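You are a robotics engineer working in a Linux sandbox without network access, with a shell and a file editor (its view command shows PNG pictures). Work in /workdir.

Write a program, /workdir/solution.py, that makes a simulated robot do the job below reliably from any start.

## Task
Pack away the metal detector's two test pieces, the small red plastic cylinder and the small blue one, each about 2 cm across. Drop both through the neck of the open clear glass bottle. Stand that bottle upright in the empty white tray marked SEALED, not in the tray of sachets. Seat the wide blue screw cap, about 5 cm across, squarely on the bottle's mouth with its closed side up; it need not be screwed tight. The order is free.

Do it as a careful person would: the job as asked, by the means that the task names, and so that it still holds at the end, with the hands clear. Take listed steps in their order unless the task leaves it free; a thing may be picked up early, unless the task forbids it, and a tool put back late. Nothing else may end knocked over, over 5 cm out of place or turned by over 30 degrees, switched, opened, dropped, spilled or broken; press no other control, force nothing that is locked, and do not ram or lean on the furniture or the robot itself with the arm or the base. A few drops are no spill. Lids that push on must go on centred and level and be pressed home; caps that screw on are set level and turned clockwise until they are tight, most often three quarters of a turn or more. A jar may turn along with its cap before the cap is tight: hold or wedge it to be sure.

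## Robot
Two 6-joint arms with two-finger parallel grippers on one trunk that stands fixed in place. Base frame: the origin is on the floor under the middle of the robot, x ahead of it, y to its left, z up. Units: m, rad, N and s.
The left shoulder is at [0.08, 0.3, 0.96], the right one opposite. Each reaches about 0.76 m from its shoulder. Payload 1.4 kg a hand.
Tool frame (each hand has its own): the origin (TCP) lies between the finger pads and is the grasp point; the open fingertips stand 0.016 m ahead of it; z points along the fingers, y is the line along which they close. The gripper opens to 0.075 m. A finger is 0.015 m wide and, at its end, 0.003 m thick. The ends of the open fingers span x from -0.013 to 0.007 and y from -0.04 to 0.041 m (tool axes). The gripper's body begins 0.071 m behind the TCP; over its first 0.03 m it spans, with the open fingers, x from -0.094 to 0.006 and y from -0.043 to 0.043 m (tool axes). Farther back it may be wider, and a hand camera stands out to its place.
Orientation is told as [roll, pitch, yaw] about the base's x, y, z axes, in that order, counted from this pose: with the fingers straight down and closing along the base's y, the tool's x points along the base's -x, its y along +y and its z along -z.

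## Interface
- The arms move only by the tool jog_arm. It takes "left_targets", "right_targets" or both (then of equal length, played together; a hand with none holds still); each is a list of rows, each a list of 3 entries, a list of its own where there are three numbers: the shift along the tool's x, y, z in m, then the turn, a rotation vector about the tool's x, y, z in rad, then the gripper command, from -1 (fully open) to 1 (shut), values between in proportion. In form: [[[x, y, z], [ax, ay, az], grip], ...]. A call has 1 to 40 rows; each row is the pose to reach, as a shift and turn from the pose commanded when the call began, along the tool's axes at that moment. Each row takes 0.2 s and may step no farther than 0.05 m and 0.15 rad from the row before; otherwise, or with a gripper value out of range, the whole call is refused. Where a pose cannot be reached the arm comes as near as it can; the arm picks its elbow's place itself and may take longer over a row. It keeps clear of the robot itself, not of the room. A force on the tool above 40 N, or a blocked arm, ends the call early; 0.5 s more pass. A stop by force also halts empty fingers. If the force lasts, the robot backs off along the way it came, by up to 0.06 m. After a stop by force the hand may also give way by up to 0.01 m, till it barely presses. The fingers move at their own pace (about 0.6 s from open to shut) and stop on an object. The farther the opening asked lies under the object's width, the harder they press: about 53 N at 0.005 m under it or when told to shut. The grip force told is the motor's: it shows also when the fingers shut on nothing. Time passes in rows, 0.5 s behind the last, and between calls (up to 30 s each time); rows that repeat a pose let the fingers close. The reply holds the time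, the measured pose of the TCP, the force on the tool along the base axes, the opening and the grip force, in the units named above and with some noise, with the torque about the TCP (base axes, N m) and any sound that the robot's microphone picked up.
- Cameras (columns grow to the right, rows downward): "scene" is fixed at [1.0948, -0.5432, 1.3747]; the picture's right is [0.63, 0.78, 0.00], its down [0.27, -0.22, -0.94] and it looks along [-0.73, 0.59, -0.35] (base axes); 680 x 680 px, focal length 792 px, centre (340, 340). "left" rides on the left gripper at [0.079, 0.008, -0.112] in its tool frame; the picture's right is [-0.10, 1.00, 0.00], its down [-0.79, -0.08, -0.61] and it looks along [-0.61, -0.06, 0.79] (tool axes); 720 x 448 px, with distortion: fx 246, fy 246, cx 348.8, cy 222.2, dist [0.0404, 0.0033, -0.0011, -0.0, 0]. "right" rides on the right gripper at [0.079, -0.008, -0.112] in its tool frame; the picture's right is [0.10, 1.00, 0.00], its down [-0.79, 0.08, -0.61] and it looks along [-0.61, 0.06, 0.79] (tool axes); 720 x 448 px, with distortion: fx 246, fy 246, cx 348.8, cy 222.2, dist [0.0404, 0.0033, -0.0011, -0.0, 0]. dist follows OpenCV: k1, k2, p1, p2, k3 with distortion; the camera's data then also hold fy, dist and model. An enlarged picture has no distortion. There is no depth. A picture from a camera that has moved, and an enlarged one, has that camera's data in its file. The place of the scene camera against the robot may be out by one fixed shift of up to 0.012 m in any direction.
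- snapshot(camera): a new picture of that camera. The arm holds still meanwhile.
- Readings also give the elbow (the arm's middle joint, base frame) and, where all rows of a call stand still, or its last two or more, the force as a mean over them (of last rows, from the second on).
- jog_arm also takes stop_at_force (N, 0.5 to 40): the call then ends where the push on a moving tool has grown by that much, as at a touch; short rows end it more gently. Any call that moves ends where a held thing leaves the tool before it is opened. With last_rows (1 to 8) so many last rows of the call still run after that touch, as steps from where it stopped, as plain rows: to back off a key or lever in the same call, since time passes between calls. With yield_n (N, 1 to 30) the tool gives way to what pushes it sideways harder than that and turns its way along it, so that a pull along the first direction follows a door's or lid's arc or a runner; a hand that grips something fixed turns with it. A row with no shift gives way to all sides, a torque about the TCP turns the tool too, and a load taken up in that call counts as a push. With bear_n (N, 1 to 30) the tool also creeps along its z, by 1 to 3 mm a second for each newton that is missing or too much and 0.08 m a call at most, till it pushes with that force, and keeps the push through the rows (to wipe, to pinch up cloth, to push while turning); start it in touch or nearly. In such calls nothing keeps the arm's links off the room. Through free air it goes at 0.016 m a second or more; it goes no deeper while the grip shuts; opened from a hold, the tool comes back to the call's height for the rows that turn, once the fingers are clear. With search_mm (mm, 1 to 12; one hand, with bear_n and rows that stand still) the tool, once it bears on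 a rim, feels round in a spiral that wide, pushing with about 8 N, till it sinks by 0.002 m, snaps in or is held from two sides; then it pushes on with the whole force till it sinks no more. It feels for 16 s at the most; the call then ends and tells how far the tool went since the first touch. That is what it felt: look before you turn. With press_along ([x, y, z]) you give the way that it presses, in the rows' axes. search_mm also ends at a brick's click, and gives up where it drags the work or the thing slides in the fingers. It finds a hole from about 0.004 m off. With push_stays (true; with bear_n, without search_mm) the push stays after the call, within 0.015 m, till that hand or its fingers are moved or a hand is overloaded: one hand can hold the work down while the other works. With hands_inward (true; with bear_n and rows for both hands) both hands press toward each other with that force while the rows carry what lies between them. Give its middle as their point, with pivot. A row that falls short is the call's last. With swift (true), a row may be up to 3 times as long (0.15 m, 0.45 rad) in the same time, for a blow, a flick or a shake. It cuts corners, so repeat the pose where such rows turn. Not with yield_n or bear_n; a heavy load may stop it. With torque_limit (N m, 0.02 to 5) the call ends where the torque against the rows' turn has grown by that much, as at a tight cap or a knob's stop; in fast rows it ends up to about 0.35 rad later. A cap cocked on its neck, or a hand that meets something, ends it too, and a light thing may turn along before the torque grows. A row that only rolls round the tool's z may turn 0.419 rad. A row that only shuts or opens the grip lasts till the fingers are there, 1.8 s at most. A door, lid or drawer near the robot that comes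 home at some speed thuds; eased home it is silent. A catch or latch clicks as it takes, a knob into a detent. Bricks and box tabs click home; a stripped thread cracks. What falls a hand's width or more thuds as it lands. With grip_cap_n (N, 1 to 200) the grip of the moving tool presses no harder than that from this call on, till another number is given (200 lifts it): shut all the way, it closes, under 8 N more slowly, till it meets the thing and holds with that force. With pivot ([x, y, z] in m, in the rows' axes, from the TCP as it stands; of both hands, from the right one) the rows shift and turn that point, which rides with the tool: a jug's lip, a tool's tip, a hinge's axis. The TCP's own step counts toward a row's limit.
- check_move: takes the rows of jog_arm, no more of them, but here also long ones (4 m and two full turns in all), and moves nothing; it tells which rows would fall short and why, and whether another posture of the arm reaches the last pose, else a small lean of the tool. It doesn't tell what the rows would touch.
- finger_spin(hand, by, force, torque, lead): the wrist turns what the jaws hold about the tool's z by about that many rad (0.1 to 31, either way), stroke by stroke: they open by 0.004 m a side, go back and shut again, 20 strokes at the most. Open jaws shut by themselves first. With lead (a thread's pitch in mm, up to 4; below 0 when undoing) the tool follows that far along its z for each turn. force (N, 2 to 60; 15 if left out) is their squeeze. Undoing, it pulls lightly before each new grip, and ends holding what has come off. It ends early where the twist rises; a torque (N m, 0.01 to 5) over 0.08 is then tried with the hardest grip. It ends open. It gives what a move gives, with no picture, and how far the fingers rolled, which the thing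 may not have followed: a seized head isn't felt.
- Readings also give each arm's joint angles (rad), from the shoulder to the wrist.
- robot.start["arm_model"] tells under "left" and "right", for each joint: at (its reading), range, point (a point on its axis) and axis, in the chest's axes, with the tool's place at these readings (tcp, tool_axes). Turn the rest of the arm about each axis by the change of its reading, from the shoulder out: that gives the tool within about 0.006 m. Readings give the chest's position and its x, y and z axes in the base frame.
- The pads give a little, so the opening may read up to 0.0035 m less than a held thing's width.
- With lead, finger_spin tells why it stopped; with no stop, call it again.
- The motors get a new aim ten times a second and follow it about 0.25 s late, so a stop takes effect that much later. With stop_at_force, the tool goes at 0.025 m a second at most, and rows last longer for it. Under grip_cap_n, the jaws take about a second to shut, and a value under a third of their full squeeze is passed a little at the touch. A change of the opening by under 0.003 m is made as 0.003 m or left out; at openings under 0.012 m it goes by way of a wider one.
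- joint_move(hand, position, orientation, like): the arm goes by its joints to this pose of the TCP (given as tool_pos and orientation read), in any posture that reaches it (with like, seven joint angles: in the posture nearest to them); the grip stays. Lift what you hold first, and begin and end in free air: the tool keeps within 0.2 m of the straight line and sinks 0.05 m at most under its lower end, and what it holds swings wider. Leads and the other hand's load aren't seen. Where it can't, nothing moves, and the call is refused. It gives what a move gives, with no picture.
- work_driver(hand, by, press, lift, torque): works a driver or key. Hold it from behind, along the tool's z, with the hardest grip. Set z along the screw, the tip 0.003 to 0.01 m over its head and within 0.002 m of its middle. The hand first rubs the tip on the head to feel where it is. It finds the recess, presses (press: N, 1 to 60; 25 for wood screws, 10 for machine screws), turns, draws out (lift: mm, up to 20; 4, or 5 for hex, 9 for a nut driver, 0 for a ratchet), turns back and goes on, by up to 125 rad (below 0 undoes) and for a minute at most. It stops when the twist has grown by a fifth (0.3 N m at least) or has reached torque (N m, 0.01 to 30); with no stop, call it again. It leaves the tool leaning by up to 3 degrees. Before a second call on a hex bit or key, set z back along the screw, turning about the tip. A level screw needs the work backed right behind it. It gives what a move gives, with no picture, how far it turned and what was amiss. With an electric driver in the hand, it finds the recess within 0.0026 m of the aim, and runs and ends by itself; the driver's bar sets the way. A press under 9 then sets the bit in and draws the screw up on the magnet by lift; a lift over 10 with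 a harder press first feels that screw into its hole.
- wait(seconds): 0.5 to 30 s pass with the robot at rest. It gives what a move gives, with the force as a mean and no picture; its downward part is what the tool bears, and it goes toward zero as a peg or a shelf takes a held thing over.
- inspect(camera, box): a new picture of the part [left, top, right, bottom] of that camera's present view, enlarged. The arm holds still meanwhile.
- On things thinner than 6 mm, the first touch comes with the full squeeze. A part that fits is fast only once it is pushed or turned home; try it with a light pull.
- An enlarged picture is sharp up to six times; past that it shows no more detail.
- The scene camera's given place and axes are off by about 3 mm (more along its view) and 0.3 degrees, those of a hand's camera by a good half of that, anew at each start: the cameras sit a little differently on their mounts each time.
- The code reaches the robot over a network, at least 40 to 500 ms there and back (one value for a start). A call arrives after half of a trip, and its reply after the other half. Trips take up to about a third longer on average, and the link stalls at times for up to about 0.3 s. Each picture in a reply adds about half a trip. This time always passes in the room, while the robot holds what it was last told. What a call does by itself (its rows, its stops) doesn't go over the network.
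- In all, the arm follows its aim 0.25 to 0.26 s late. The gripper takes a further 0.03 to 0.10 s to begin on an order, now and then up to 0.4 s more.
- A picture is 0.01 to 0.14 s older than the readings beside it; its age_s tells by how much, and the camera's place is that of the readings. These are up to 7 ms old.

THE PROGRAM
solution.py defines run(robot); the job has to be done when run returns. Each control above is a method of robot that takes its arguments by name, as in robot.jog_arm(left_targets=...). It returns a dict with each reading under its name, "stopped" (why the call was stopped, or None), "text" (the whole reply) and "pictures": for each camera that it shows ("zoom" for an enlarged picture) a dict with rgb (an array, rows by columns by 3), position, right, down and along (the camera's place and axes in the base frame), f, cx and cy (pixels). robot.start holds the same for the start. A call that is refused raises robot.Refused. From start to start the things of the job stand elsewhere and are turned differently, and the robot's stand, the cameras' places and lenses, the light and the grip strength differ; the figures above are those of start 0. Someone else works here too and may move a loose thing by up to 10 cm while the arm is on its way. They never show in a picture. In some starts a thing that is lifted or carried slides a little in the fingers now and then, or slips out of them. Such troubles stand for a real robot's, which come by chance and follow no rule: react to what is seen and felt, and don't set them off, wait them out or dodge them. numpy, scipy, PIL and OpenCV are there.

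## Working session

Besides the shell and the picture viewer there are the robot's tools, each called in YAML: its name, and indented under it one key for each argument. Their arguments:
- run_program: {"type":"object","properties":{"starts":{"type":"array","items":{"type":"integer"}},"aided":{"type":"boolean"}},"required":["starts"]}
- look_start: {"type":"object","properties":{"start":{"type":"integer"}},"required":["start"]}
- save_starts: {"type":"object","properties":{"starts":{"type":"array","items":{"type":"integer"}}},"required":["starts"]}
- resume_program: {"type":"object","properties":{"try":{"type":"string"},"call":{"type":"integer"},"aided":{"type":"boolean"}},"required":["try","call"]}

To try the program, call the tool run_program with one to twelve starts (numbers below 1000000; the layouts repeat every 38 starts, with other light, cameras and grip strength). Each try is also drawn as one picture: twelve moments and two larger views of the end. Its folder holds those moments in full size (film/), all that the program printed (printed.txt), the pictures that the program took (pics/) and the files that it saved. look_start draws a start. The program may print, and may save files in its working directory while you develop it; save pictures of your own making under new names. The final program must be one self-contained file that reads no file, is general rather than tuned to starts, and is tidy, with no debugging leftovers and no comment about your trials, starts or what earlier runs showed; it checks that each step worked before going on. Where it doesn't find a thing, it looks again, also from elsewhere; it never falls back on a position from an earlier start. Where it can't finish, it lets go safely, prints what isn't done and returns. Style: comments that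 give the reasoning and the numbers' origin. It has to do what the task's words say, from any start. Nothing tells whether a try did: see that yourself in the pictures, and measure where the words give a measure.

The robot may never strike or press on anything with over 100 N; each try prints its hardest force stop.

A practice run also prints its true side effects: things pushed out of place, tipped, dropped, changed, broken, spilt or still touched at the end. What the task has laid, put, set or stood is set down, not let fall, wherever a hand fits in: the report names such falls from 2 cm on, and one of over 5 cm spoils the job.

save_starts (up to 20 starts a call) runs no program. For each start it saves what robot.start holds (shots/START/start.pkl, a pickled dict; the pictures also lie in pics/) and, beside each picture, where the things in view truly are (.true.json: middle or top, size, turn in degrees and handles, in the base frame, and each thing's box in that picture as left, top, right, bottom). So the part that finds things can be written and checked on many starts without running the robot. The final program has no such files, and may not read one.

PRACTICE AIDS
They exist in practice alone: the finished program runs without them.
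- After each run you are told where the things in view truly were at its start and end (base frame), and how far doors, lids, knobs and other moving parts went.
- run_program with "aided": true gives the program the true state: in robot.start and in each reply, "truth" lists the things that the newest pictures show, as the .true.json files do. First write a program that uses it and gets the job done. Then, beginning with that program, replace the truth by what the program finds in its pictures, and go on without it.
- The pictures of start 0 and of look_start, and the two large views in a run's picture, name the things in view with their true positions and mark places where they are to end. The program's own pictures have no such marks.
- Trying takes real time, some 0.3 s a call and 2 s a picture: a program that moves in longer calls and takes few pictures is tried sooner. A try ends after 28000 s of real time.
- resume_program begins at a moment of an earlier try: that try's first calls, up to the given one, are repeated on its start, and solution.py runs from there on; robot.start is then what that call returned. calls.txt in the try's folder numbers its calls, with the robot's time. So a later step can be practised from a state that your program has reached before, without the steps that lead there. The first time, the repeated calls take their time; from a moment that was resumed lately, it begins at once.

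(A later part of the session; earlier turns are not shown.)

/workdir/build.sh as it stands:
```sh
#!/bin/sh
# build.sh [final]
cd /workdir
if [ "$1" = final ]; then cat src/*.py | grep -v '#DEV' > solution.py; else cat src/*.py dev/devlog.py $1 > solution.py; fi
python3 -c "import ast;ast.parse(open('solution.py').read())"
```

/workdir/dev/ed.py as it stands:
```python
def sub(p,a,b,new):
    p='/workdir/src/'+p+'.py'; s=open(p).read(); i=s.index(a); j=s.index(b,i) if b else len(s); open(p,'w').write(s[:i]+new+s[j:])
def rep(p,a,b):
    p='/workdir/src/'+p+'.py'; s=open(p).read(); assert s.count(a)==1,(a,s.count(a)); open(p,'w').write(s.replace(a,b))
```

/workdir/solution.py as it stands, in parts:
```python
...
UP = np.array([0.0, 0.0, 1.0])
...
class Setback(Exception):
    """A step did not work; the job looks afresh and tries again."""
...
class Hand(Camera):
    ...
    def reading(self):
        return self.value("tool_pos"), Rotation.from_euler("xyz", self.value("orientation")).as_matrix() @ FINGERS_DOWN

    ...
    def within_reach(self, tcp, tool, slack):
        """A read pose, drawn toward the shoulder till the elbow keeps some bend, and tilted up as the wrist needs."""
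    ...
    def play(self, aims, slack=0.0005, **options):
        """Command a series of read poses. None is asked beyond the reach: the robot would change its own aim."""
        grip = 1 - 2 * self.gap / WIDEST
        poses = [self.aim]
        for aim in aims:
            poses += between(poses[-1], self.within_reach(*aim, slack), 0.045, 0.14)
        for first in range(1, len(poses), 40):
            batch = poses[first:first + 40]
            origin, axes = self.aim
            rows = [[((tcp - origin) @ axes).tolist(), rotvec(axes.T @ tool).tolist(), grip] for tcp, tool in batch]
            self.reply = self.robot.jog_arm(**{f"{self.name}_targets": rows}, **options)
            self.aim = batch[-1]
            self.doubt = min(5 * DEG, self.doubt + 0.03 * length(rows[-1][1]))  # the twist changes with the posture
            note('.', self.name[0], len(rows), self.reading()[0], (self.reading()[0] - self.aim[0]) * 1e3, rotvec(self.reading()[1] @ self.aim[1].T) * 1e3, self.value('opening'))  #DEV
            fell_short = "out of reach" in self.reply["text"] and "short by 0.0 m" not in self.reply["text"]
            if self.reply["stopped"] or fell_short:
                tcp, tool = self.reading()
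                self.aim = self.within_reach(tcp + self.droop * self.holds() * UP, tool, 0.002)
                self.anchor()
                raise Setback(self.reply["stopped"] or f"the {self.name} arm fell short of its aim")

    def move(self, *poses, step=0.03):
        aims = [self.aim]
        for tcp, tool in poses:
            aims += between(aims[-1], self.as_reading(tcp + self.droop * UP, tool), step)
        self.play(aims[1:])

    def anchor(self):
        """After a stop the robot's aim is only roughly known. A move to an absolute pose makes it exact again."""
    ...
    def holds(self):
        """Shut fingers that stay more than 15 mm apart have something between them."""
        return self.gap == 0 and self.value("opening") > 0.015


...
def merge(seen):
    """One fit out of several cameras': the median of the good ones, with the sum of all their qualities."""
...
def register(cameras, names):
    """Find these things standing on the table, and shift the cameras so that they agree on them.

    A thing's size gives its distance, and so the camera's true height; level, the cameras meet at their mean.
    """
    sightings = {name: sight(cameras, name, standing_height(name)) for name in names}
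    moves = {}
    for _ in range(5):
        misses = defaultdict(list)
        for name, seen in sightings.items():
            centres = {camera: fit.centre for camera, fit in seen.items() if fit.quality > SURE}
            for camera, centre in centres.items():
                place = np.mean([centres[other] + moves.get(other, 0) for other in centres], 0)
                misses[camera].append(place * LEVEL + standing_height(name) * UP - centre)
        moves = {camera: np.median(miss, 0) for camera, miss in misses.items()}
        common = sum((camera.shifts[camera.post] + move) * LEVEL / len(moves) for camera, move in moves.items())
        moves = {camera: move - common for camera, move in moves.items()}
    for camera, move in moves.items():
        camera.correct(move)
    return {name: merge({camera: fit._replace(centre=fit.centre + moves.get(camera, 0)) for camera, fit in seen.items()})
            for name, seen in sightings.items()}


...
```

```bash
cd /workdir && python3 - <<'E'
exec(open('dev/ed.py').read())
sub('d_arm','''            fell_short = "out of reach"''','''    def move(self''','''            trouble, text = self.reply["stopped"], self.reply["text"]
            if trouble or ("out of reach" in text and "short by 0.0 m" not in text):
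                tcp, tool = self.reading()
                self.aim = self.within_reach(tcp + self.droop * self.holds() * UP, tool, 0.002)
                self.anchor()
                raise Setback(trouble or f"the {self.name} arm fell short of its aim")

''')
E
./build.sh final; awk 'length>120{print FILENAME": "FNR": "length}' solution.py; grep -nE 'note\(|DEV|truth|trial|start [0-9]|pickle|open\(' solution.py | cut -c1-140; python3 - <<'E'
import ast,collections
src=open('/workdir/solution.py').read(); t=ast.parse(src)
loads=collections.Counter(); stores=collections.Counter()
for n in ast.walk(t):
    if isinstance(n,ast.Name): (loads if isinstance(n.ctx,ast.Load) else stores)[n.id]+=1
    elif isinstance(n,ast.Attribute): (loads if isinstance(n.ctx,ast.Load) else stores)[n.attr]+=1
    elif isinstance(n,(ast.FunctionDef,ast.ClassDef)): stores[n.name]+=1
    elif isinstance(n,ast.alias): stores[n.asname or n.name]+=1
print('unused',[k for k in stores if not loads[k]])
for f in ast.walk(t):
    if isinstance(f,ast.FunctionDef):
        l={n.id for n in ast.walk(f) if isinstance(n,ast.Name) and isinstance(n.ctx,ast.Load)}
        s={n.id for n in ast.walk(f) if isinstance(n,ast.Name) and not isinstance(n.ctx,ast.Load)}|{a.arg for a in f.args.args}
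        if s-l-{'_','self'}: print(f.name,s-l)
        if f.end_lineno-f.lineno>32: print('long',f.name,f.end_lineno-f.lineno)
print(len(src.split('\n')))
E
grep -n -B3 -A2 '^# -----' solution.py | cut -c1-80
```

```text
solution.py: 1024: 121
unused ['_']
long find_tray 34
long line_up 34
1408
67-    return np.arccos(min(1.0, abs(axis[2])))
68-
69-
70:# ---------------------------------------------------------------- pictures
71-
72-Fit = namedtuple("Fit", "centre axis quality")  # quality: the share of the o
--
335-    view.open &= cv2.dilate(covered, np.ones((9, 9), np.uint8)) == 0
336-
337-
338:# ---------------------------------------------------------------- searching
339-
340-CELL = 0.003  # of the grid on which trays are sought: about a pixel of the 
--
465-    return find_tray([view], SACHET_TRAY, shown & ~printed_cells([view]))
466-
467-
468:# ---------------------------------------------------------------- cameras a
469-
470-FINGERS_DOWN = np.diag([-1.0, 1.0, -1.0])  # tool axes at orientation zero
--
756-        return self.gap == 0 and self.value("opening") > 0.015
757-
758-
759:# ---------------------------------------------------------------- choosing 
760-
761-# The hand's tilts from straight down, in degrees, each with its cost. A deg
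--
958-        return name, NO_WAY
959-
960-
961:# ---------------------------------------------------------------- surveying
962-
963-# Least quality of a fit. In clear view a cylinder gives about 0.9, the bott
--
1118-        return Layout(hands, places, lying, self.trays())
1119-
1120-
1121:# ---------------------------------------------------------------- the job
1122-
1123-class Impasse(Exception):
```

```bash
cd /workdir && python3 - <<'E'
exec(open('dev/ed.py').read())
rep('f_survey','''    return {name: merge({camera: fit._replace(centre=fit.centre + moves.get(camera, 0)) for camera, fit in seen.items()})
            for name, seen in sightings.items()}''','''    return {name: merge({camera: fit._replace(centre=fit.centre + moves.get(camera, 0))
                         for camera, fit in seen.items()}) for name, seen in sightings.items()}''')
E
./build.sh final; awk 'length>120' solution.py; rm -rf dev/src_v3; cp -r src dev/src_v3; tail -12 solution.py
```

```text
            steps.append("the bottle is not in the SEALED tray")
        return steps + ["the cap is not seated"] * ("cap" not in self.packed)


def run(robot):
    job = Job(robot)
    try:
        job.work()
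    except (Impasse, Setback, robot.Refused) as trouble:
        print(f"Giving up: {trouble}.")
        job.let_go()
    print("Not done: " + "; ".join(job.undone()) + "." if job.undone() else "Done.")
```

run_program:
  starts: [114,115,116,117,118,119,120,121,122,123,124,125]

```text
start 114: the program ran to its end; ended at 255 s after 192 calls; force stops 0; side effects: none; picture: runs/034_start114/film.png
truly, at the start (base frame, m): test piece middle [0.497, 0.08, 0.891], turned 21.0 degrees; lab bottle middle [0.671, 0.116, 0.948], turned -23.0 degrees; test piece middle [0.584, 0.028, 0.891], turned 2.0 degrees; tray middle [0.498, -0.136, 0.9], turned -160.0 degrees; cap middle [0.48, 0.224, 0.893], turned 90.0 degrees; powder sachet middle [0.479, 0.346, 0.888], turned 89.0 degrees; powder sachet middle [0.477, 0.417, 0.888], turned 88.0 degrees; powder sachet middle [0.477, 0.417, 0.896], turned 87.0 degrees; powder sachet middle [0.477, 0.484, 0.888], turned 93.0 degrees; powder sachet middle [0.477, 0.484, 0.896], turned 90.0 degrees; desiccant canister middle [0.529, -0.431, 0.894], turned 80.0 degrees; tray middle [0.52, 0.45, 0.895], turned -90.0 degrees; powder sachet middle [0.564, 0.346, 0.896], turned 92.0 degrees; desiccant canister middle [0.528, -0.472, 0.894], turned -72.0 degrees; powder sachet middle [0.565, 0.415, 0.888], turned 89.0 degrees; powder sachet middle [0.565, 0.415, 0.896], turned 90.0 degrees
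truly, at the end (base frame, m): lab bottle middle [0.498, -0.136, 0.952], turned -51.0 degrees; tray middle [0.498, -0.136, 0.9], turned -160.0 degrees; cap middle [0.498, -0.136, 1.017], turned 59.0 degrees
truly, parts that move: metal detector reject flap turns from 0 (shut) to 50 (open) degrees: -0 at the start, -0 to -0 on the way, -0 at the end; tag printer print key slides from 0 (shut) to 3 (open) mm: -0 at the start, -0 to -0 on the way, -0 at the end; metal detector main switch turns from 0 (shut) to 90 (open) degrees: 0 at the start, 0 to 0 on the way, 0 at the end
Done.

start 115: the program ran to its end; ended at 332 s after 221 calls; force stops 0; side effects: none; picture: runs/034_start115/film.png
truly, at the start (base frame, m): test piece middle [0.531, 0.086, 0.891], turned 6.0 degrees; lab bottle middle [0.698, 0.078, 0.948], turned -61.0 degrees; test piece middle [0.458, 0.091, 0.891], turned 84.0 degrees; tray middle [0.515, -0.107, 0.9], turned -59.0 degrees; cap middle [0.523, 0.25, 0.893], turned 90.0 degrees; powder sachet middle [0.479, 0.446, 0.888], turned 89.0 degrees; desiccant dish middle [0.55, -0.35, 0.891], turned 90.0 degrees; powder sachet middle [0.477, 0.517, 0.888], turned 88.0 degrees; powder sachet middle [0.477, 0.517, 0.896], turned 87.0 degrees; powder sachet middle [0.564, 0.446, 0.888], turned 92.0 degrees; powder sachet middle [0.564, 0.446, 0.896], turned 92.0 degrees; pill bottle middle [0.53, -0.53, 0.929], turned 46.0 degrees; tray middle [0.52, 0.55, 0.895], turned -90.0 degrees; powder sachet middle [0.477, 0.584, 0.888], turned 93.0 degrees; powder sachet middle [0.477, 0.584, 0.896], turned 90.0 degrees; powder sachet middle [0.565, 0.515, 0.888], turned 89.0 degrees
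truly, at the end (base frame, m): lab bottle middle [0.516, -0.105, 0.952], turned -84.0 degrees; tray middle [0.515, -0.107, 0.9], turned -59.0 degrees; cap middle [0.516, -0.105, 1.017], turned 59.0 degrees
truly, parts that move: metal detector reject flap turns from 0 (shut) to 50 (open) degrees: -0 at the start, -0 to -0 on the way, -0 at the end; metal detector main switch turns from 0 (shut) to 90 (open) degrees: 0 at the start, 0 to 0 on the way, 0 at the end; metal detector reset button slides from 0 (shut) to 3 (open) mm: -0 at the start, -0 to -0 on the way, -0 at the end
Done.

start 116: the program ran to its end; ended at 277 s after 195 calls; force stops 0; side effects: none; picture: runs/034_start116/film.png
truly, at the start (base frame, m): test piece middle [0.454, 0.016, 0.891], turned 94.0 degrees; lab bottle middle [0.635, 0.14, 0.948], turned 97.0 degrees; test piece middle [0.443, 0.11, 0.891], turned -45.0 degrees; tray middle [0.494, -0.157, 0.9], turned 2.0 degrees; cap middle [0.48, 0.169, 0.893], turned 90.0 degrees; powder sachet middle [0.479, 0.446, 0.888], turned 89.0 degrees; desiccant canister middle [0.529, -0.331, 0.894], turned 80.0 degrees; desiccant canister middle [0.528, -0.372, 0.894], turned -72.0 degrees; desiccant dish middle [0.55, -0.35, 0.891], turned 90.0 degrees; desiccant canister middle [0.571, -0.331, 0.894], turned 66.0 degrees; powder sachet middle [0.477, 0.517, 0.888], turned 88.0 degrees; powder sachet middle [0.477, 0.517, 0.896], turned 87.0 degrees; desiccant canister middle [0.571, -0.371, 0.894], turned -154.0 degrees; powder sachet middle [0.564, 0.446, 0.888], turned 92.0 degrees; powder sachet middle [0.564, 0.446, 0.896], turned 92.0 degrees; pill bottle middle [0.53, -0.53, 0.929], turned 46.0 degrees
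truly, at the end (base frame, m): lab bottle middle [0.495, -0.15, 0.952], turned 66.0 degrees; tray middle [0.494, -0.157, 0.9], turned 2.0 degrees; cap middle [0.495, -0.15, 1.017], turned 61.0 degrees
truly, parts that move: metal detector reject flap turns from 0 (shut) to 50 (open) degrees: -0 at the start, -0 to -0 on the way, -0 at the end; metal detector main switch turns from 0 (shut) to 90 (open) degrees: 0 at the start, 0 to 0 on the way, 0 at the end; metal detector reset button slides from 0 (shut) to 3 (open) mm: -0 at the start, -0 to -0 on the way, -0 at the end
Done.

start 117: the program ran to its end; ended at 233 s after 187 calls; force stops 0; side effects: none; picture: runs/034_start117/film.png
truly, at the start (base frame, m): test piece middle [0.614, -0.015, 0.891], turned 150.0 degrees; lab bottle middle [0.715, 0.084, 0.948], turned 108.0 degrees; test piece middle [0.478, 0.129, 0.891], turned -157.0 degrees; tray middle [0.545, -0.142, 0.9], turned 171.0 degrees; cap middle [0.53, 0.169, 0.893], turned 90.0 degrees; powder sachet middle [0.529, 0.296, 0.888], turned 89.0 degrees; powder sachet middle [0.527, 0.367, 0.896], turned 87.0 degrees; powder sachet middle [0.527, 0.434, 0.896], turned 90.0 degrees; tray middle [0.57, 0.4, 0.895], turned -90.0 degrees; powder sachet middle [0.614, 0.296, 0.896], turned 92.0 degrees; powder sachet middle [0.615, 0.365, 0.896], turned 90.0 degrees; powder sachet middle [0.526, 0.503, 0.888], turned 91.0 degrees; powder sachet middle [0.614, 0.434, 0.888], turned 89.0 degrees; powder sachet middle [0.614, 0.434, 0.896], turned 89.0 degrees; desiccant canister middle [0.579, -0.481, 0.894], turned 80.0 degrees; desiccant dish middle [0.6, -0.5, 0.891], turned 90.0 degrees
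truly, at the end (base frame, m): lab bottle middle [0.555, -0.146, 0.952], turned 84.0 degrees; tray middle [0.545, -0.142, 0.9], turned 171.0 degrees; cap middle [0.555, -0.146, 1.017], turned 62.0 degrees
truly, parts that move: metal detector reject flap turns from 0 (shut) to 50 (open) degrees: -0 at the start, -0 to -0 on the way, -0 at the end; tag printer print key slides from 0 (shut) to 3 (open) mm: -0 at the start, -0 to -0 on the way, -0 at the end; metal detector main switch turns from 0 (shut) to 90 (open) degrees: 0 at the start, 0 to 0 on the way, 0 at the end
Done.

start 118: the program ran to its end; ended at 331 s after 235 calls; force stops 0; side effects: none; picture: runs/034_start118/film.png
truly, at the start (base frame, m): test piece middle [0.546, 0.02, 0.891], turned 44.0 degrees; lab bottle middle [0.685, 0.146, 0.948], turned 113.0 degrees; test piece middle [0.664, 0.014, 0.891], turned 115.0 degrees; tray middle [0.599, -0.236, 0.9], turned -33.0 degrees; cap middle [0.58, 0.212, 0.893], turned 90.0 degrees; powder sachet middle [0.579, 0.346, 0.888], turned 89.0 degrees; powder sachet middle [0.577, 0.417, 0.896], turned 87.0 degrees; powder sachet middle [0.577, 0.484, 0.896], turned 90.0 degrees; desiccant canister middle [0.629, -0.431, 0.894], turned 80.0 degrees; tray middle [0.62, 0.45, 0.895], turned -90.0 degrees; powder sachet middle [0.664, 0.346, 0.896], turned 92.0 degrees; desiccant canister middle [0.628, -0.472, 0.894], turned -72.0 degrees; desiccant dish middle [0.65, -0.45, 0.891], turned 90.0 degrees; desiccant canister middle [0.671, -0.431, 0.894], turned 66.0 degrees; powder sachet middle [0.576, 0.553, 0.888], turned 91.0 degrees; desiccant canister middle [0.671, -0.471, 0.894], turned -154.0 degrees
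truly, at the end (base frame, m): lab bottle middle [0.561, -0.208, 0.952], turned 82.0 degrees; tray middle [0.598, -0.236, 0.9], turned -33.0 degrees; cap middle [0.56, -0.208, 1.017], turned 47.0 degrees
truly, parts that move: metal detector reject flap turns from 0 (shut) to 50 (open) degrees: -0 at the start, -0 to -0 on the way, -0 at the end; tag printer print key slides from 0 (shut) to 3 (open) mm: -0 at the start, -0 to -0 on the way, -0 at the end
Done.

start 119: the program ran to its end; ended at 303 s after 225 calls; force stops 0; side effects: none; picture: runs/034_start119/film.png
truly, at the start (base frame, m): test piece middle [0.579, 0.059, 0.891], turned 132.0 degrees; lab bottle middle [0.62, 0.239, 0.948], turned 67.0 degrees; test piece middle [0.49, 0.202, 0.891], turned 118.0 degrees; tray middle [0.57, -0.189, 0.9], turned -13.0 degrees; cap middle [0.53, 0.26, 0.893], turned 90.0 degrees; powder sachet middle [0.529, 0.346, 0.888], turned 89.0 degrees; powder sachet middle [0.527, 0.417, 0.888], turned 88.0 degrees; powder sachet middle [0.527, 0.417, 0.896], turned 87.0 degrees; powder sachet middle [0.614, 0.346, 0.896], turned 92.0 degrees; powder sachet middle [0.527, 0.484, 0.888], turned 93.0 degrees; powder sachet middle [0.527, 0.484, 0.896], turned 90.0 degrees; tray middle [0.57, 0.45, 0.895], turned -90.0 degrees; powder sachet middle [0.615, 0.415, 0.888], turned 89.0 degrees; powder sachet middle [0.615, 0.415, 0.896], turned 90.0 degrees; powder sachet middle [0.526, 0.553, 0.888], turned 91.0 degrees; powder sachet middle [0.614, 0.484, 0.888], turned 89.0 degrees
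truly, at the end (base frame, m): lab bottle middle [0.551, -0.183, 0.952], turned 30.0 degrees; tray middle [0.57, -0.189, 0.9], turned -13.0 degrees; cap middle [0.551, -0.183, 1.017], turned -8.0 degrees
truly, parts that move: metal detector main switch turns from 0 (shut) to 90 (open) degrees: 0 at the start, 0 to 0 on the way, 0 at the end; metal detector reset button slides from 0 (shut) to 3 (open) mm: -0 at the start, -0 to -0 on the way, -0 at the end
Done.

start 120: the program ran to its end; ended at 289 s after 205 calls; force stops 0; side effects: none; picture: runs/034_start120/film.png
truly, at the start (base frame, m): test piece middle [0.428, -0.022, 0.891], turned 163.0 degrees; lab bottle middle [0.696, 0.082, 0.948], turned -132.0 degrees; test piece middle [0.552, -0.003, 0.891], turned 155.0 degrees; tray middle [0.481, -0.251, 0.9], turned -86.0 degrees; cap middle [0.513, 0.15, 0.893], turned 90.0 degrees; powder sachet middle [0.479, 0.346, 0.888], turned 89.0 degrees; powder sachet middle [0.477, 0.417, 0.896], turned 87.0 degrees; powder sachet middle [0.477, 0.484, 0.888], turned 93.0 degrees; powder sachet middle [0.477, 0.484, 0.896], turned 90.0 degrees; desiccant canister middle [0.529, -0.431, 0.894], turned 80.0 degrees; tray middle [0.52, 0.45, 0.895], turned -90.0 degrees; desiccant canister middle [0.528, -0.472, 0.894], turned -72.0 degrees; powder sachet middle [0.565, 0.415, 0.896], turned 90.0 degrees; desiccant dish middle [0.55, -0.45, 0.891], turned 90.0 degrees; desiccant canister middle [0.571, -0.431, 0.894], turned 66.0 degrees; powder sachet middle [0.476, 0.553, 0.888], turned 91.0 degrees
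truly, at the end (base frame, m): lab bottle middle [0.478, -0.248, 0.952], turned -165.0 degrees; tray middle [0.481, -0.251, 0.9], turned -86.0 degrees; cap middle [0.478, -0.248, 1.017], turned 52.0 degrees
truly, parts that move: metal detector reject flap turns from 0 (shut) to 50 (open) degrees: -0 at the start, -0 to -0 on the way, -0 at the end; metal detector main switch turns from 0 (shut) to 90 (open) degrees: 0 at the start, 0 to 0 on the way, 0 at the end; metal detector reset button slides from 0 (shut) to 3 (open) mm: -0 at the start, -0 to -0 on the way, -0 at the end
Done.

start 121: the program ran to its end; ended at 302 s after 199 calls; force stops 0; side effects: none; picture: runs/034_start121/film.png
truly, at the start (base frame, m): test piece middle [0.617, -0.049, 0.891], turned 119.0 degrees; lab bottle middle [0.66, 0.065, 0.948], turned 18.0 degrees; test piece middle [0.483, 0.083, 0.891], turned -61.0 degrees; tray middle [0.478, -0.184, 0.9], turned -99.0 degrees; cap middle [0.526, 0.15, 0.893], turned 90.0 degrees; powder sachet middle [0.477, 0.417, 0.888], turned 88.0 degrees; powder sachet middle [0.477, 0.417, 0.896], turned 87.0 degrees; powder sachet middle [0.477, 0.484, 0.888], turned 93.0 degrees; powder sachet middle [0.477, 0.484, 0.896], turned 90.0 degrees; desiccant canister middle [0.529, -0.431, 0.894], turned 80.0 degrees; tray middle [0.52, 0.45, 0.895], turned -90.0 degrees; powder sachet middle [0.564, 0.346, 0.896], turned 92.0 degrees; desiccant canister middle [0.528, -0.472, 0.894], turned -72.0 degrees; powder sachet middle [0.565, 0.415, 0.888], turned 89.0 degrees; powder sachet middle [0.565, 0.415, 0.896], turned 90.0 degrees; desiccant dish middle [0.55, -0.45, 0.891], turned 90.0 degrees
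truly, at the end (base frame, m): lab bottle middle [0.475, -0.181, 0.952], turned -9.0 degrees; tray middle [0.478, -0.184, 0.9], turned -99.0 degrees; cap middle [0.475, -0.181, 1.017], turned 62.0 degrees
truly, parts that move: metal detector reject flap turns from 0 (shut) to 50 (open) degrees: -0 at the start, -0 to -0 on the way, -0 at the end; metal detector main switch turns from 0 (shut) to 90 (open) degrees: 0 at the start, 0 to 0 on the way, 0 at the end; metal detector reset button slides from 0 (shut) to 3 (open) mm: -0 at the start, -0 to -0 on the way, -0 at the end; tag printer print key slides from 0 (shut) to 3 (open) mm: -0 at the start, -0 to -0 on the way, -0 at the end
Done.

start 122: the program ran to its end; ended at 309 s after 205 calls; force stops 0; side effects: none; picture: runs/034_start122/film.png
truly, at the start (base frame, m): test piece middle [0.637, -0.138, 0.891], turned -130.0 degrees; lab bottle middle [0.576, -0.062, 0.948], turned 73.0 degrees; test piece middle [0.602, 0.052, 0.891], turned -80.0 degrees; tray middle [0.577, -0.287, 0.9], turned 106.0 degrees; cap middle [0.546, 0.1, 0.893], turned 90.0 degrees; powder sachet middle [0.579, 0.296, 0.888], turned 89.0 degrees; powder sachet middle [0.577, 0.367, 0.888], turned 88.0 degrees; powder sachet middle [0.577, 0.367, 0.896], turned 87.0 degrees; powder sachet middle [0.577, 0.434, 0.888], turned 93.0 degrees; powder sachet middle [0.577, 0.434, 0.896], turned 90.0 degrees; tray middle [0.62, 0.4, 0.895], turned -90.0 degrees; powder sachet middle [0.664, 0.296, 0.896], turned 92.0 degrees; powder sachet middle [0.576, 0.503, 0.888], turned 91.0 degrees; powder sachet middle [0.665, 0.365, 0.896], turned 90.0 degrees; desiccant canister middle [0.629, -0.481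, 0.894], turned 80.0 degrees; powder sachet middle [0.664, 0.434, 0.888], turned 89.0 degrees
truly, at the end (base frame, m): lab bottle middle [0.574, -0.286, 0.952], turned 49.0 degrees; tray middle [0.577, -0.287, 0.9], turned 106.0 degrees; cap middle [0.574, -0.286, 1.017], turned 51.0 degrees
Done.

start 123: the program ran to its end; ended at 271 s after 200 calls; force stops 0; side effects: none; picture: runs/034_start123/film.png
truly, at the start (base frame, m): test piece middle [0.531, 0.222, 0.891], turned 94.0 degrees; lab bottle middle [0.766, 0.188, 0.948], turned 8.0 degrees; test piece middle [0.631, 0.241, 0.891], turned 81.0 degrees; tray middle [0.559, -0.027, 0.9], turned 92.0 degrees; cap middle [0.58, 0.291, 0.893], turned 90.0 degrees; powder sachet middle [0.579, 0.396, 0.888], turned 89.0 degrees; powder sachet middle [0.577, 0.467, 0.888], turned 88.0 degrees; desiccant canister middle [0.629, -0.381, 0.894], turned 80.0 degrees; powder sachet middle [0.577, 0.467, 0.896], turned 87.0 degrees; desiccant canister middle [0.628, -0.422, 0.894], turned -72.0 degrees; desiccant dish middle [0.65, -0.4, 0.891], turned 90.0 degrees; powder sachet middle [0.664, 0.396, 0.896], turned 92.0 degrees; desiccant canister middle [0.671, -0.381, 0.894], turned 66.0 degrees; powder sachet middle [0.577, 0.534, 0.888], turned 93.0 degrees; powder sachet middle [0.577, 0.534, 0.896], turned 90.0 degrees; tray middle [0.62, 0.5, 0.895], turned -90.0 degrees
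truly, at the end (base frame, m): lab bottle middle [0.555, -0.042, 0.952], turned -18.0 degrees; tray middle [0.559, -0.027, 0.9], turned 92.0 degrees; cap middle [0.555, -0.042, 1.017], turned 37.0 degrees
truly, parts that move: metal detector reject flap turns from 0 (shut) to 50 (open) degrees: -0 at the start, -0 to -0 on the way, -0 at the end; tag printer print key slides from 0 (shut) to 3 (open) mm: -0 at the start, -0 to -0 on the way, -0 at the end; metal detector main switch turns from 0 (shut) to 90 (open) degrees: 0 at the start, 0 to 0 on the way, 0 at the end; metal detector reset button slides from 0 (shut) to 3 (open) mm: -0 at the start, -0 to -0 on the way, -0 at the end
Done.

start 124: the program ran to its end; ended at 240 s after 204 calls; force stops 0; side effects: none; picture: runs/034_start124/film.png
truly, at the start (base frame, m): test piece middle [0.56, 0.066, 0.891], turned -64.0 degrees; lab bottle middle [0.736, 0.026, 0.948], turned -58.0 degrees; test piece middle [0.619, 0.05, 0.891], turned -92.0 degrees; tray middle [0.576, -0.194, 0.9], turned -1.0 degrees; cap middle [0.58, 0.151, 0.893], turned 90.0 degrees; powder sachet middle [0.579, 0.296, 0.888], turned 89.0 degrees; powder sachet middle [0.577, 0.367, 0.888], turned 88.0 degrees; powder sachet middle [0.577, 0.367, 0.896], turned 87.0 degrees; powder sachet middle [0.577, 0.434, 0.888], turned 93.0 degrees; powder sachet middle [0.577, 0.434, 0.896], turned 90.0 degrees; tray middle [0.62, 0.4, 0.895], turned -90.0 degrees; powder sachet middle [0.664, 0.296, 0.896], turned 92.0 degrees; powder sachet middle [0.576, 0.503, 0.888], turned 91.0 degrees; powder sachet middle [0.665, 0.365, 0.888], turned 89.0 degrees; powder sachet middle [0.665, 0.365, 0.896],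 turned 90.0 degrees; desiccant canister middle [0.629, -0.481, 0.894], turned 80.0 degrees
truly, at the end (base frame, m): lab bottle middle [0.56, -0.187, 0.952], turned -80.0 degrees; tray middle [0.576, -0.194, 0.9], turned -1.0 degrees; cap middle [0.56, -0.187, 1.017], turned 61.0 degrees
truly, parts that move: metal detector reject flap turns from 0 (shut) to 50 (open) degrees: -0 at the start, -0 to -0 on the way, -0 at the end; metal detector main switch turns from 0 (shut) to 90 (open) degrees: 0 at the start, 0 to 0 on the way, 0 at the end
Done.

start 125: the program ran to its end; ended at 334 s after 248 calls; force stops 0; side effects: none; picture: runs/034_start125/film.png
truly, at the start (base frame, m): test piece middle [0.548, 0.196, 0.891], turned -64.0 degrees; lab bottle middle [0.689, 0.224, 0.948], turned 96.0 degrees; test piece middle [0.553, 0.105, 0.891], turned 6.0 degrees; tray middle [0.624, -0.107, 0.9], turned 54.0 degrees; cap middle [0.58, 0.265, 0.893], turned 90.0 degrees; powder sachet middle [0.579, 0.396, 0.888], turned 89.0 degrees; powder sachet middle [0.577, 0.467, 0.888], turned 88.0 degrees; powder sachet middle [0.577, 0.467, 0.896], turned 87.0 degrees; desiccant canister middle [0.629, -0.381, 0.894], turned 80.0 degrees; desiccant canister middle [0.628, -0.422, 0.894], turned -72.0 degrees; desiccant dish middle [0.65, -0.4, 0.891], turned 90.0 degrees; powder sachet middle [0.664, 0.396, 0.896], turned 92.0 degrees; desiccant canister middle [0.671, -0.381, 0.894], turned 66.0 degrees; powder sachet middle [0.577, 0.534, 0.888], turned 93.0 degrees; powder sachet middle [0.577, 0.534, 0.896], turned 90.0 degrees; tray middle [0.62, 0.5, 0.895], turned -90.0 degrees
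truly, at the end (base frame, m): lab bottle middle [0.595, -0.115, 0.952], turned 68.0 degrees; tray middle [0.624, -0.107, 0.9], turned 54.0 degrees; cap middle [0.595, -0.115, 1.017], turned 58.0 degrees
truly, parts that move: metal detector reject flap turns from 0 (shut) to 50 (open) degrees: -0 at the start, -0 to -0 on the way, -0 at the end
Done.
```

run_program:
  starts: [20,21,22,23,24,25,26,27]

```text
start 20: the program ran to its end; ended at 319 s after 216 calls; force stops 0; side effects: none; picture: runs/035_start20/film.png
truly, at the start (base frame, m): test piece middle [0.587, -0.033, 0.891], turned -99.0 degrees; lab bottle middle [0.765, 0.035, 0.948], turned 19.0 degrees; test piece middle [0.526, 0.057, 0.891], turned -171.0 degrees; tray middle [0.61, -0.199, 0.9], turned 156.0 degrees; cap middle [0.58, 0.149, 0.893], turned 90.0 degrees; powder sachet middle [0.579, 0.296, 0.888], turned 89.0 degrees; powder sachet middle [0.577, 0.367, 0.888], turned 88.0 degrees; powder sachet middle [0.577, 0.367, 0.896], turned 87.0 degrees; powder sachet middle [0.577, 0.434, 0.888], turned 93.0 degrees; powder sachet middle [0.577, 0.434, 0.896], turned 90.0 degrees; tray middle [0.62, 0.4, 0.895], turned -90.0 degrees; powder sachet middle [0.664, 0.296, 0.896], turned 92.0 degrees; powder sachet middle [0.576, 0.503, 0.888], turned 91.0 degrees; powder sachet middle [0.665, 0.365, 0.888], turned 89.0 degrees; powder sachet middle [0.665, 0.365, 0.896], turned 90.0 degrees; desiccant canister middle [0.629, -0.481, 0.894], turned 80.0 degrees
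truly, at the end (base frame, m): lab bottle middle [0.567, -0.183, 0.952], turned 0.0 degrees; tray middle [0.61, -0.199, 0.9], turned 157.0 degrees; cap middle [0.567, -0.183, 1.017], turned 62.0 degrees
truly, parts that move: metal detector reject flap turns from 0 (shut) to 50 (open) degrees: -0 at the start, -0 to -0 on the way, -0 at the end; metal detector main switch turns from 0 (shut) to 90 (open) degrees: 0 at the start, 0 to 0 on the way, 0 at the end; metal detector reset button slides from 0 (shut) to 3 (open) mm: -0 at the start, -0 to -0 on the way, -0 at the end
Done.

start 21: the program ran to its end; ended at 250 s after 227 calls; force stops 0; side effects: none; picture: runs/035_start21/film.png
truly, at the start (base frame, m): test piece middle [0.571, -0.1, 0.891], turned 39.0 degrees; lab bottle middle [0.636, 0.132, 0.948], turned -28.0 degrees; test piece middle [0.531, 0.033, 0.891], turned 158.0 degrees; tray middle [0.583, -0.256, 0.9], turned 103.0 degrees; cap middle [0.539, 0.15, 0.893], turned 90.0 degrees; powder sachet middle [0.577, 0.417, 0.888], turned 88.0 degrees; powder sachet middle [0.577, 0.417, 0.896], turned 87.0 degrees; powder sachet middle [0.577, 0.484, 0.888], turned 93.0 degrees; powder sachet middle [0.577, 0.484, 0.896], turned 90.0 degrees; desiccant canister middle [0.629, -0.431, 0.894], turned 80.0 degrees; tray middle [0.62, 0.45, 0.895], turned -90.0 degrees; powder sachet middle [0.664, 0.346, 0.896], turned 92.0 degrees; desiccant canister middle [0.628, -0.472, 0.894], turned -72.0 degrees; powder sachet middle [0.665, 0.415, 0.896], turned 90.0 degrees; desiccant dish middle [0.65, -0.45, 0.891], turned 90.0 degrees; desiccant canister middle [0.671, -0.431, 0.894], turned 66.0 degrees
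truly, at the end (base frame, m): lab bottle middle [0.581, -0.258, 0.952], turned -60.0 degrees; tray middle [0.583, -0.256, 0.9], turned 104.0 degrees; cap middle [0.581, -0.258, 1.017], turned 51.0 degrees
Done.

start 22: the program ran to its end; ended at 203 s after 205 calls; force stops 0; side effects: lab bottle tipped; lab bottle/cap lies loose on lab bottle, it isn't pressed or screwed on; lab bottle was dropped, not set down; picture: runs/035_start22/film.png
truly, at the start (base frame, m): test piece middle [0.581, -0.023, 0.891], turned -174.0 degrees; lab bottle middle [0.664, 0.025, 0.948], turned 63.0 degrees; test piece middle [0.486, 0.043, 0.891], turned 144.0 degrees; tray middle [0.545, -0.259, 0.9], turned -164.0 degrees; cap middle [0.53, 0.162, 0.893], turned 90.0 degrees; powder sachet middle [0.529, 0.296, 0.888], turned 89.0 degrees; powder sachet middle [0.527, 0.367, 0.888], turned 88.0 degrees; powder sachet middle [0.527, 0.367, 0.896], turned 87.0 degrees; powder sachet middle [0.527, 0.434, 0.888], turned 93.0 degrees; powder sachet middle [0.527, 0.434, 0.896], turned 90.0 degrees; tray middle [0.57, 0.4, 0.895], turned -90.0 degrees; powder sachet middle [0.614, 0.296, 0.896], turned 92.0 degrees; powder sachet middle [0.615, 0.365, 0.888], turned 89.0 degrees; powder sachet middle [0.615, 0.365, 0.896], turned 90.0 degrees; powder sachet middle [0.526, 0.503, 0.888], turned 91.0 degrees; powder sachet middle [0.614, 0.434, 0.888], turned 89.0 degrees
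truly, at the end (base frame, m): test piece middle [0.528, -0.116, 0.891], turned -155.0 degrees; lab bottle middle [0.57, -0.035, 0.915], turned 110.0 degrees; test piece middle [0.474, 0.074, 0.891], turned 139.0 degrees; tray middle [0.545, -0.259, 0.9], turned -164.0 degrees; cap middle [0.53, 0.162, 0.893], turned 90.0 degrees; powder sachet middle [0.529, 0.296, 0.888], turned 89.0 degrees; powder sachet middle [0.527, 0.367, 0.896], turned 87.0 degrees; powder sachet middle [0.527, 0.367, 0.888], turned 88.0 degrees; powder sachet middle [0.527, 0.434, 0.896], turned 90.0 degrees; powder sachet middle [0.614, 0.296, 0.896], turned 92.0 degrees; powder sachet middle [0.527, 0.434, 0.888], turned 93.0 degrees; powder sachet middle [0.614, 0.296, 0.888], turned 92.0 degrees; tray middle [0.57, 0.4, 0.895], turned -90.0 degrees; powder sachet middle [0.615, 0.365, 0.896], turned 90.0 degrees; powder sachet middle [0.615, 0.365, 0.888], turned 89.0 degrees; powder sachet middle [0.526, 0.503, 0.888], turned 91.0 degrees
truly, parts that move: metal detector reject flap turns from 0 (shut) to 50 (open) degrees: -0 at the start, -0 to -0 on the way, -0 at the end; metal detector main switch turns from 0 (shut) to 90 (open) degrees: 0 at the start, 0 to 0 on the way, 0 at the end
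Trying again: stopped in row 4 (right hand): the held thing left the tool; the commanded pose is now the measured one.
Giving up: cannot find the bottle.
Not done: the red piece is not in the bottle; the blue piece is not in the bottle; the bottle is not in the SEALED tray; the cap is not seated.

start 23: the program ran to its end; ended at 240 s after 215 calls; force stops 0; side effects: none; picture: runs/035_start23/film.png
truly, at the start (base frame, m): test piece middle [0.47, -0.027, 0.891], turned 112.0 degrees; lab bottle middle [0.593, 0.029, 0.948], turned 98.0 degrees; test piece middle [0.479, 0.055, 0.891], turned -155.0 degrees; tray middle [0.541, -0.185, 0.9], turned 42.0 degrees; cap middle [0.53, 0.179, 0.893], turned 90.0 degrees; powder sachet middle [0.529, 0.346, 0.888], turned 89.0 degrees; powder sachet middle [0.527, 0.417, 0.888], turned 88.0 degrees; powder sachet middle [0.527, 0.417, 0.896], turned 87.0 degrees; powder sachet middle [0.614, 0.346, 0.896], turned 92.0 degrees; desiccant canister middle [0.579, -0.431, 0.894], turned 80.0 degrees; powder sachet middle [0.527, 0.484, 0.888], turned 93.0 degrees; powder sachet middle [0.527, 0.484, 0.896], turned 90.0 degrees; tray middle [0.57, 0.45, 0.895], turned -90.0 degrees; powder sachet middle [0.615, 0.415, 0.888], turned 89.0 degrees; powder sachet middle [0.615, 0.415, 0.896], turned 90.0 degrees; desiccant canister middle [0.578, -0.472, 0.894], turned -72.0 degrees
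truly, at the end (base frame, m): lab bottle middle [0.539, -0.186, 0.952], turned 80.0 degrees; tray middle [0.541, -0.185, 0.9], turned 42.0 degrees; cap middle [0.539, -0.186, 1.017], turned 59.0 degrees
truly, parts that move: metal detector reject flap turns from 0 (shut) to 50 (open) degrees: -0 at the start, -0 to -0 on the way, -0 at the end; metal detector main switch turns from 0 (shut) to 90 (open) degrees: 0 at the start, 0 to 0 on the way, 0 at the end
Done.

start 24: the program ran to its end; ended at 352 s after 301 calls; force stops 0; side effects: none; picture: runs/035_start24/film.png
truly, at the start (base frame, m): test piece middle [0.498, -0.05, 0.891], turned -69.0 degrees; lab bottle middle [0.681, -0.056, 0.948], turned -71.0 degrees; test piece middle [0.55, -0.053, 0.891], turned 48.0 degrees; tray middle [0.584, -0.232, 0.9], turned -85.0 degrees; cap middle [0.53, 0.08, 0.893], turned 90.0 degrees; powder sachet middle [0.529, 0.346, 0.888], turned 89.0 degrees; powder sachet middle [0.527, 0.417, 0.888], turned 88.0 degrees; powder sachet middle [0.527, 0.417, 0.896], turned 87.0 degrees; powder sachet middle [0.614, 0.346, 0.896], turned 92.0 degrees; powder sachet middle [0.527, 0.484, 0.888], turned 93.0 degrees; powder sachet middle [0.527, 0.484, 0.896], turned 90.0 degrees; desiccant canister middle [0.579, -0.431, 0.894], turned 80.0 degrees; tray middle [0.57, 0.45, 0.895], turned -90.0 degrees; powder sachet middle [0.615, 0.415, 0.888], turned 89.0 degrees; powder sachet middle [0.615, 0.415, 0.896], turned 90.0 degrees; desiccant canister middle [0.578, -0.472, 0.894], turned -72.0 degrees
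truly, at the end (base frame, m): lab bottle middle [0.582, -0.235, 0.952], turned -83.0 degrees; tray middle [0.584, -0.232, 0.9], turned -85.0 degrees; cap middle [0.582, -0.235, 1.017], turned 57.0 degrees
truly, parts that move: metal detector main switch turns from 0 (shut) to 90 (open) degrees: 0 at the start, 0 to 0 on the way, 0 at the end; metal detector reject flap turns from 0 (shut) to 50 (open) degrees: -0 at the start, -0 to -0 on the way, -0 at the end; metal detector reset button slides from 0 (shut) to 3 (open) mm: -0 at the start, -0 to -0 on the way, -0 at the end
Trying again: stopped in row 8 (right hand): the held thing left the tool; the commanded pose is now the measured one.
Trying again: the right arm fell short of its aim.
Done.

start 25: the program ran to its end; ended at 330 s after 288 calls; force stops 0; side effects: none; picture: runs/035_start25/film.png
truly, at the start (base frame, m): test piece middle [0.644, 0.122, 0.891], turned 41.0 degrees; lab bottle middle [0.753, 0.102, 0.948], turned 178.0 degrees; test piece middle [0.597, 0.108, 0.891], turned 86.0 degrees; tray middle [0.666, -0.139, 0.9], turned 60.0 degrees; cap middle [0.63, 0.211, 0.893], turned 90.0 degrees; powder sachet middle [0.629, 0.346, 0.888], turned 89.0 degrees; powder sachet middle [0.627, 0.417, 0.888], turned 88.0 degrees; powder sachet middle [0.627, 0.417, 0.896], turned 87.0 degrees; powder sachet middle [0.627, 0.484, 0.888], turned 93.0 degrees; powder sachet middle [0.627, 0.484, 0.896], turned 90.0 degrees; desiccant canister middle [0.679, -0.431, 0.894], turned 80.0 degrees; tray middle [0.67, 0.45, 0.895], turned -90.0 degrees; powder sachet middle [0.714, 0.346, 0.896], turned 92.0 degrees; desiccant canister middle [0.678, -0.472, 0.894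], turned -72.0 degrees; desiccant dish middle [0.7, -0.45, 0.891], turned 90.0 degrees; powder sachet middle [0.715, 0.415, 0.888], turned 89.0 degrees
truly, at the end (base frame, m): lab bottle middle [0.633, -0.141, 0.952], turned 157.0 degrees; tray middle [0.665, -0.139, 0.9], turned 60.0 degrees; cap middle [0.633, -0.141, 1.017], turned 59.0 degrees
truly, parts that move: metal detector reject flap turns from 0 (shut) to 50 (open) degrees: -0 at the start, -0 to -0 on the way, -0 at the end
Done.

start 26: the program ran to its end; ended at 288 s after 196 calls; force stops 0; side effects: none; picture: runs/035_start26/film.png
truly, at the start (base frame, m): test piece middle [0.608, 0.014, 0.891], turned 26.0 degrees; lab bottle middle [0.638, 0.163, 0.948], turned -130.0 degrees; test piece middle [0.495, 0.022, 0.891], turned -140.0 degrees; tray middle [0.57, -0.215, 0.9], turned -170.0 degrees; cap middle [0.53, 0.2, 0.893], turned 90.0 degrees; powder sachet middle [0.529, 0.296, 0.888], turned 89.0 degrees; powder sachet middle [0.527, 0.434, 0.896], turned 90.0 degrees; tray middle [0.57, 0.4, 0.895], turned -90.0 degrees; powder sachet middle [0.614, 0.296, 0.896], turned 92.0 degrees; powder sachet middle [0.526, 0.503, 0.888], turned 91.0 degrees; powder sachet middle [0.614, 0.434, 0.888], turned 89.0 degrees; powder sachet middle [0.614, 0.434, 0.896], turned 89.0 degrees; desiccant canister middle [0.579, -0.481, 0.894], turned 80.0 degrees; desiccant dish middle [0.6, -0.5, 0.891], turned 90.0 degrees; desiccant canister middle [0.578, -0.522, 0.894], turned -72.0 degrees; desiccant canister middle [0.621, -0.481, 0.894], turned 66.0 degrees
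truly, at the end (base frame, m): lab bottle middle [0.548, -0.215, 0.952], turned -163.0 degrees; tray middle [0.57, -0.215, 0.9], turned -170.0 degrees; cap middle [0.548, -0.215, 1.017], turned 44.0 degrees
truly, parts that move: metal detector main switch turns from 0 (shut) to 90 (open) degrees: 0 at the start, 0 to 0 on the way, 0 at the end; metal detector reset button slides from 0 (shut) to 3 (open) mm: -0 at the start, -0 to -0 on the way, -0 at the end; metal detector reject flap turns from 0 (shut) to 50 (open) degrees: -0 at the start, -0 to -0 on the way, -0 at the end
Done.

start 27: the program ran to its end; ended at 302 s after 241 calls; force stops 0; side effects: none; picture: runs/035_start27/film.png
truly, at the start (base frame, m): test piece middle [0.637, 0.079, 0.891], turned -135.0 degrees; lab bottle middle [0.74, 0.078, 0.948], turned -41.0 degrees; test piece middle [0.552, 0.196, 0.891], turned -79.0 degrees; tray middle [0.558, -0.063, 0.9], turned -90.0 degrees; cap middle [0.58, 0.262, 0.893], turned 90.0 degrees; powder sachet middle [0.579, 0.346, 0.888], turned 89.0 degrees; powder sachet middle [0.577, 0.417, 0.896], turned 87.0 degrees; powder sachet middle [0.577, 0.484, 0.888], turned 93.0 degrees; powder sachet middle [0.577, 0.484, 0.896], turned 90.0 degrees; desiccant canister middle [0.629, -0.431, 0.894], turned 80.0 degrees; tray middle [0.62, 0.45, 0.895], turned -90.0 degrees; powder sachet middle [0.664, 0.346, 0.896], turned 92.0 degrees; desiccant canister middle [0.628, -0.472, 0.894], turned -72.0 degrees; powder sachet middle [0.665, 0.415, 0.888], turned 89.0 degrees; powder sachet middle [0.665, 0.415, 0.896], turned 90.0 degrees; desiccant dish middle [0.65, -0.45, 0.891], turned 90.0 degrees
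truly, at the end (base frame, m): lab bottle middle [0.561, -0.056, 0.952], turned -58.0 degrees; tray middle [0.558, -0.063, 0.9], turned -90.0 degrees; cap middle [0.561, -0.056, 1.017], turned -5.0 degrees
truly, parts that move: metal detector reject flap turns from 0 (shut) to 50 (open) degrees: -0 at the start, -0 to -0 on the way, -0 at the end; metal detector main switch turns from 0 (shut) to 90 (open) degrees: 0 at the start, 0 to 0 on the way, 0 at the end; tag printer print key slides from 0 (shut) to 3 (open) mm: -0 at the start, -0 to -0 on the way, -0 at the end; metal detector reset button slides from 0 (shut) to 3 (open) mm: -0 at the start, -0 to -0 on the way, -0 at the end
Done.
```

```bash
cd /workdir && sed -n 22,42p runs/035_start22/calls.txt | cut -c1-170; echo; grep -n -E 'stop|left the|reach' runs/035_start24/calls.txt | cut -c1-200 | head; ls runs/035_start24 runs/035_start22/film
```

```text
22 23.3 s inspect
23 29.1 s inspect
24 34.0 s jog_arm
25 35.2 s jog_arm
26 35.4 s snapshot
27 35.8 s inspect
28 38.0 s jog_arm
29 39.0 s jog_arm
30 40.3 s jog_arm
31 41.2 s jog_arm
32 42.2 s jog_arm
33 43.7 s jog_arm
34 46.1 s jog_arm
35 47.4 s jog_arm
36 48.5 s joint_move
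37 50.2 s jog_arm
38 54.8 s jog_arm
39 55.8 s joint_move
40 56.0 s snapshot
41 56.4 s snapshot
42 56.7 s snapshot

runs/035_start22/film:
00_0s.png
01_16s.png
02_29s.png
03_46s.png
04_62s.png
05_81s.png
06_99s.png
07_117s.png
08_134s.png
09_158s.png
10_183s.png
11_203s.png

runs/035_start24:
calls.txt
film
film.png
pics
printed.txt
solution.py
```

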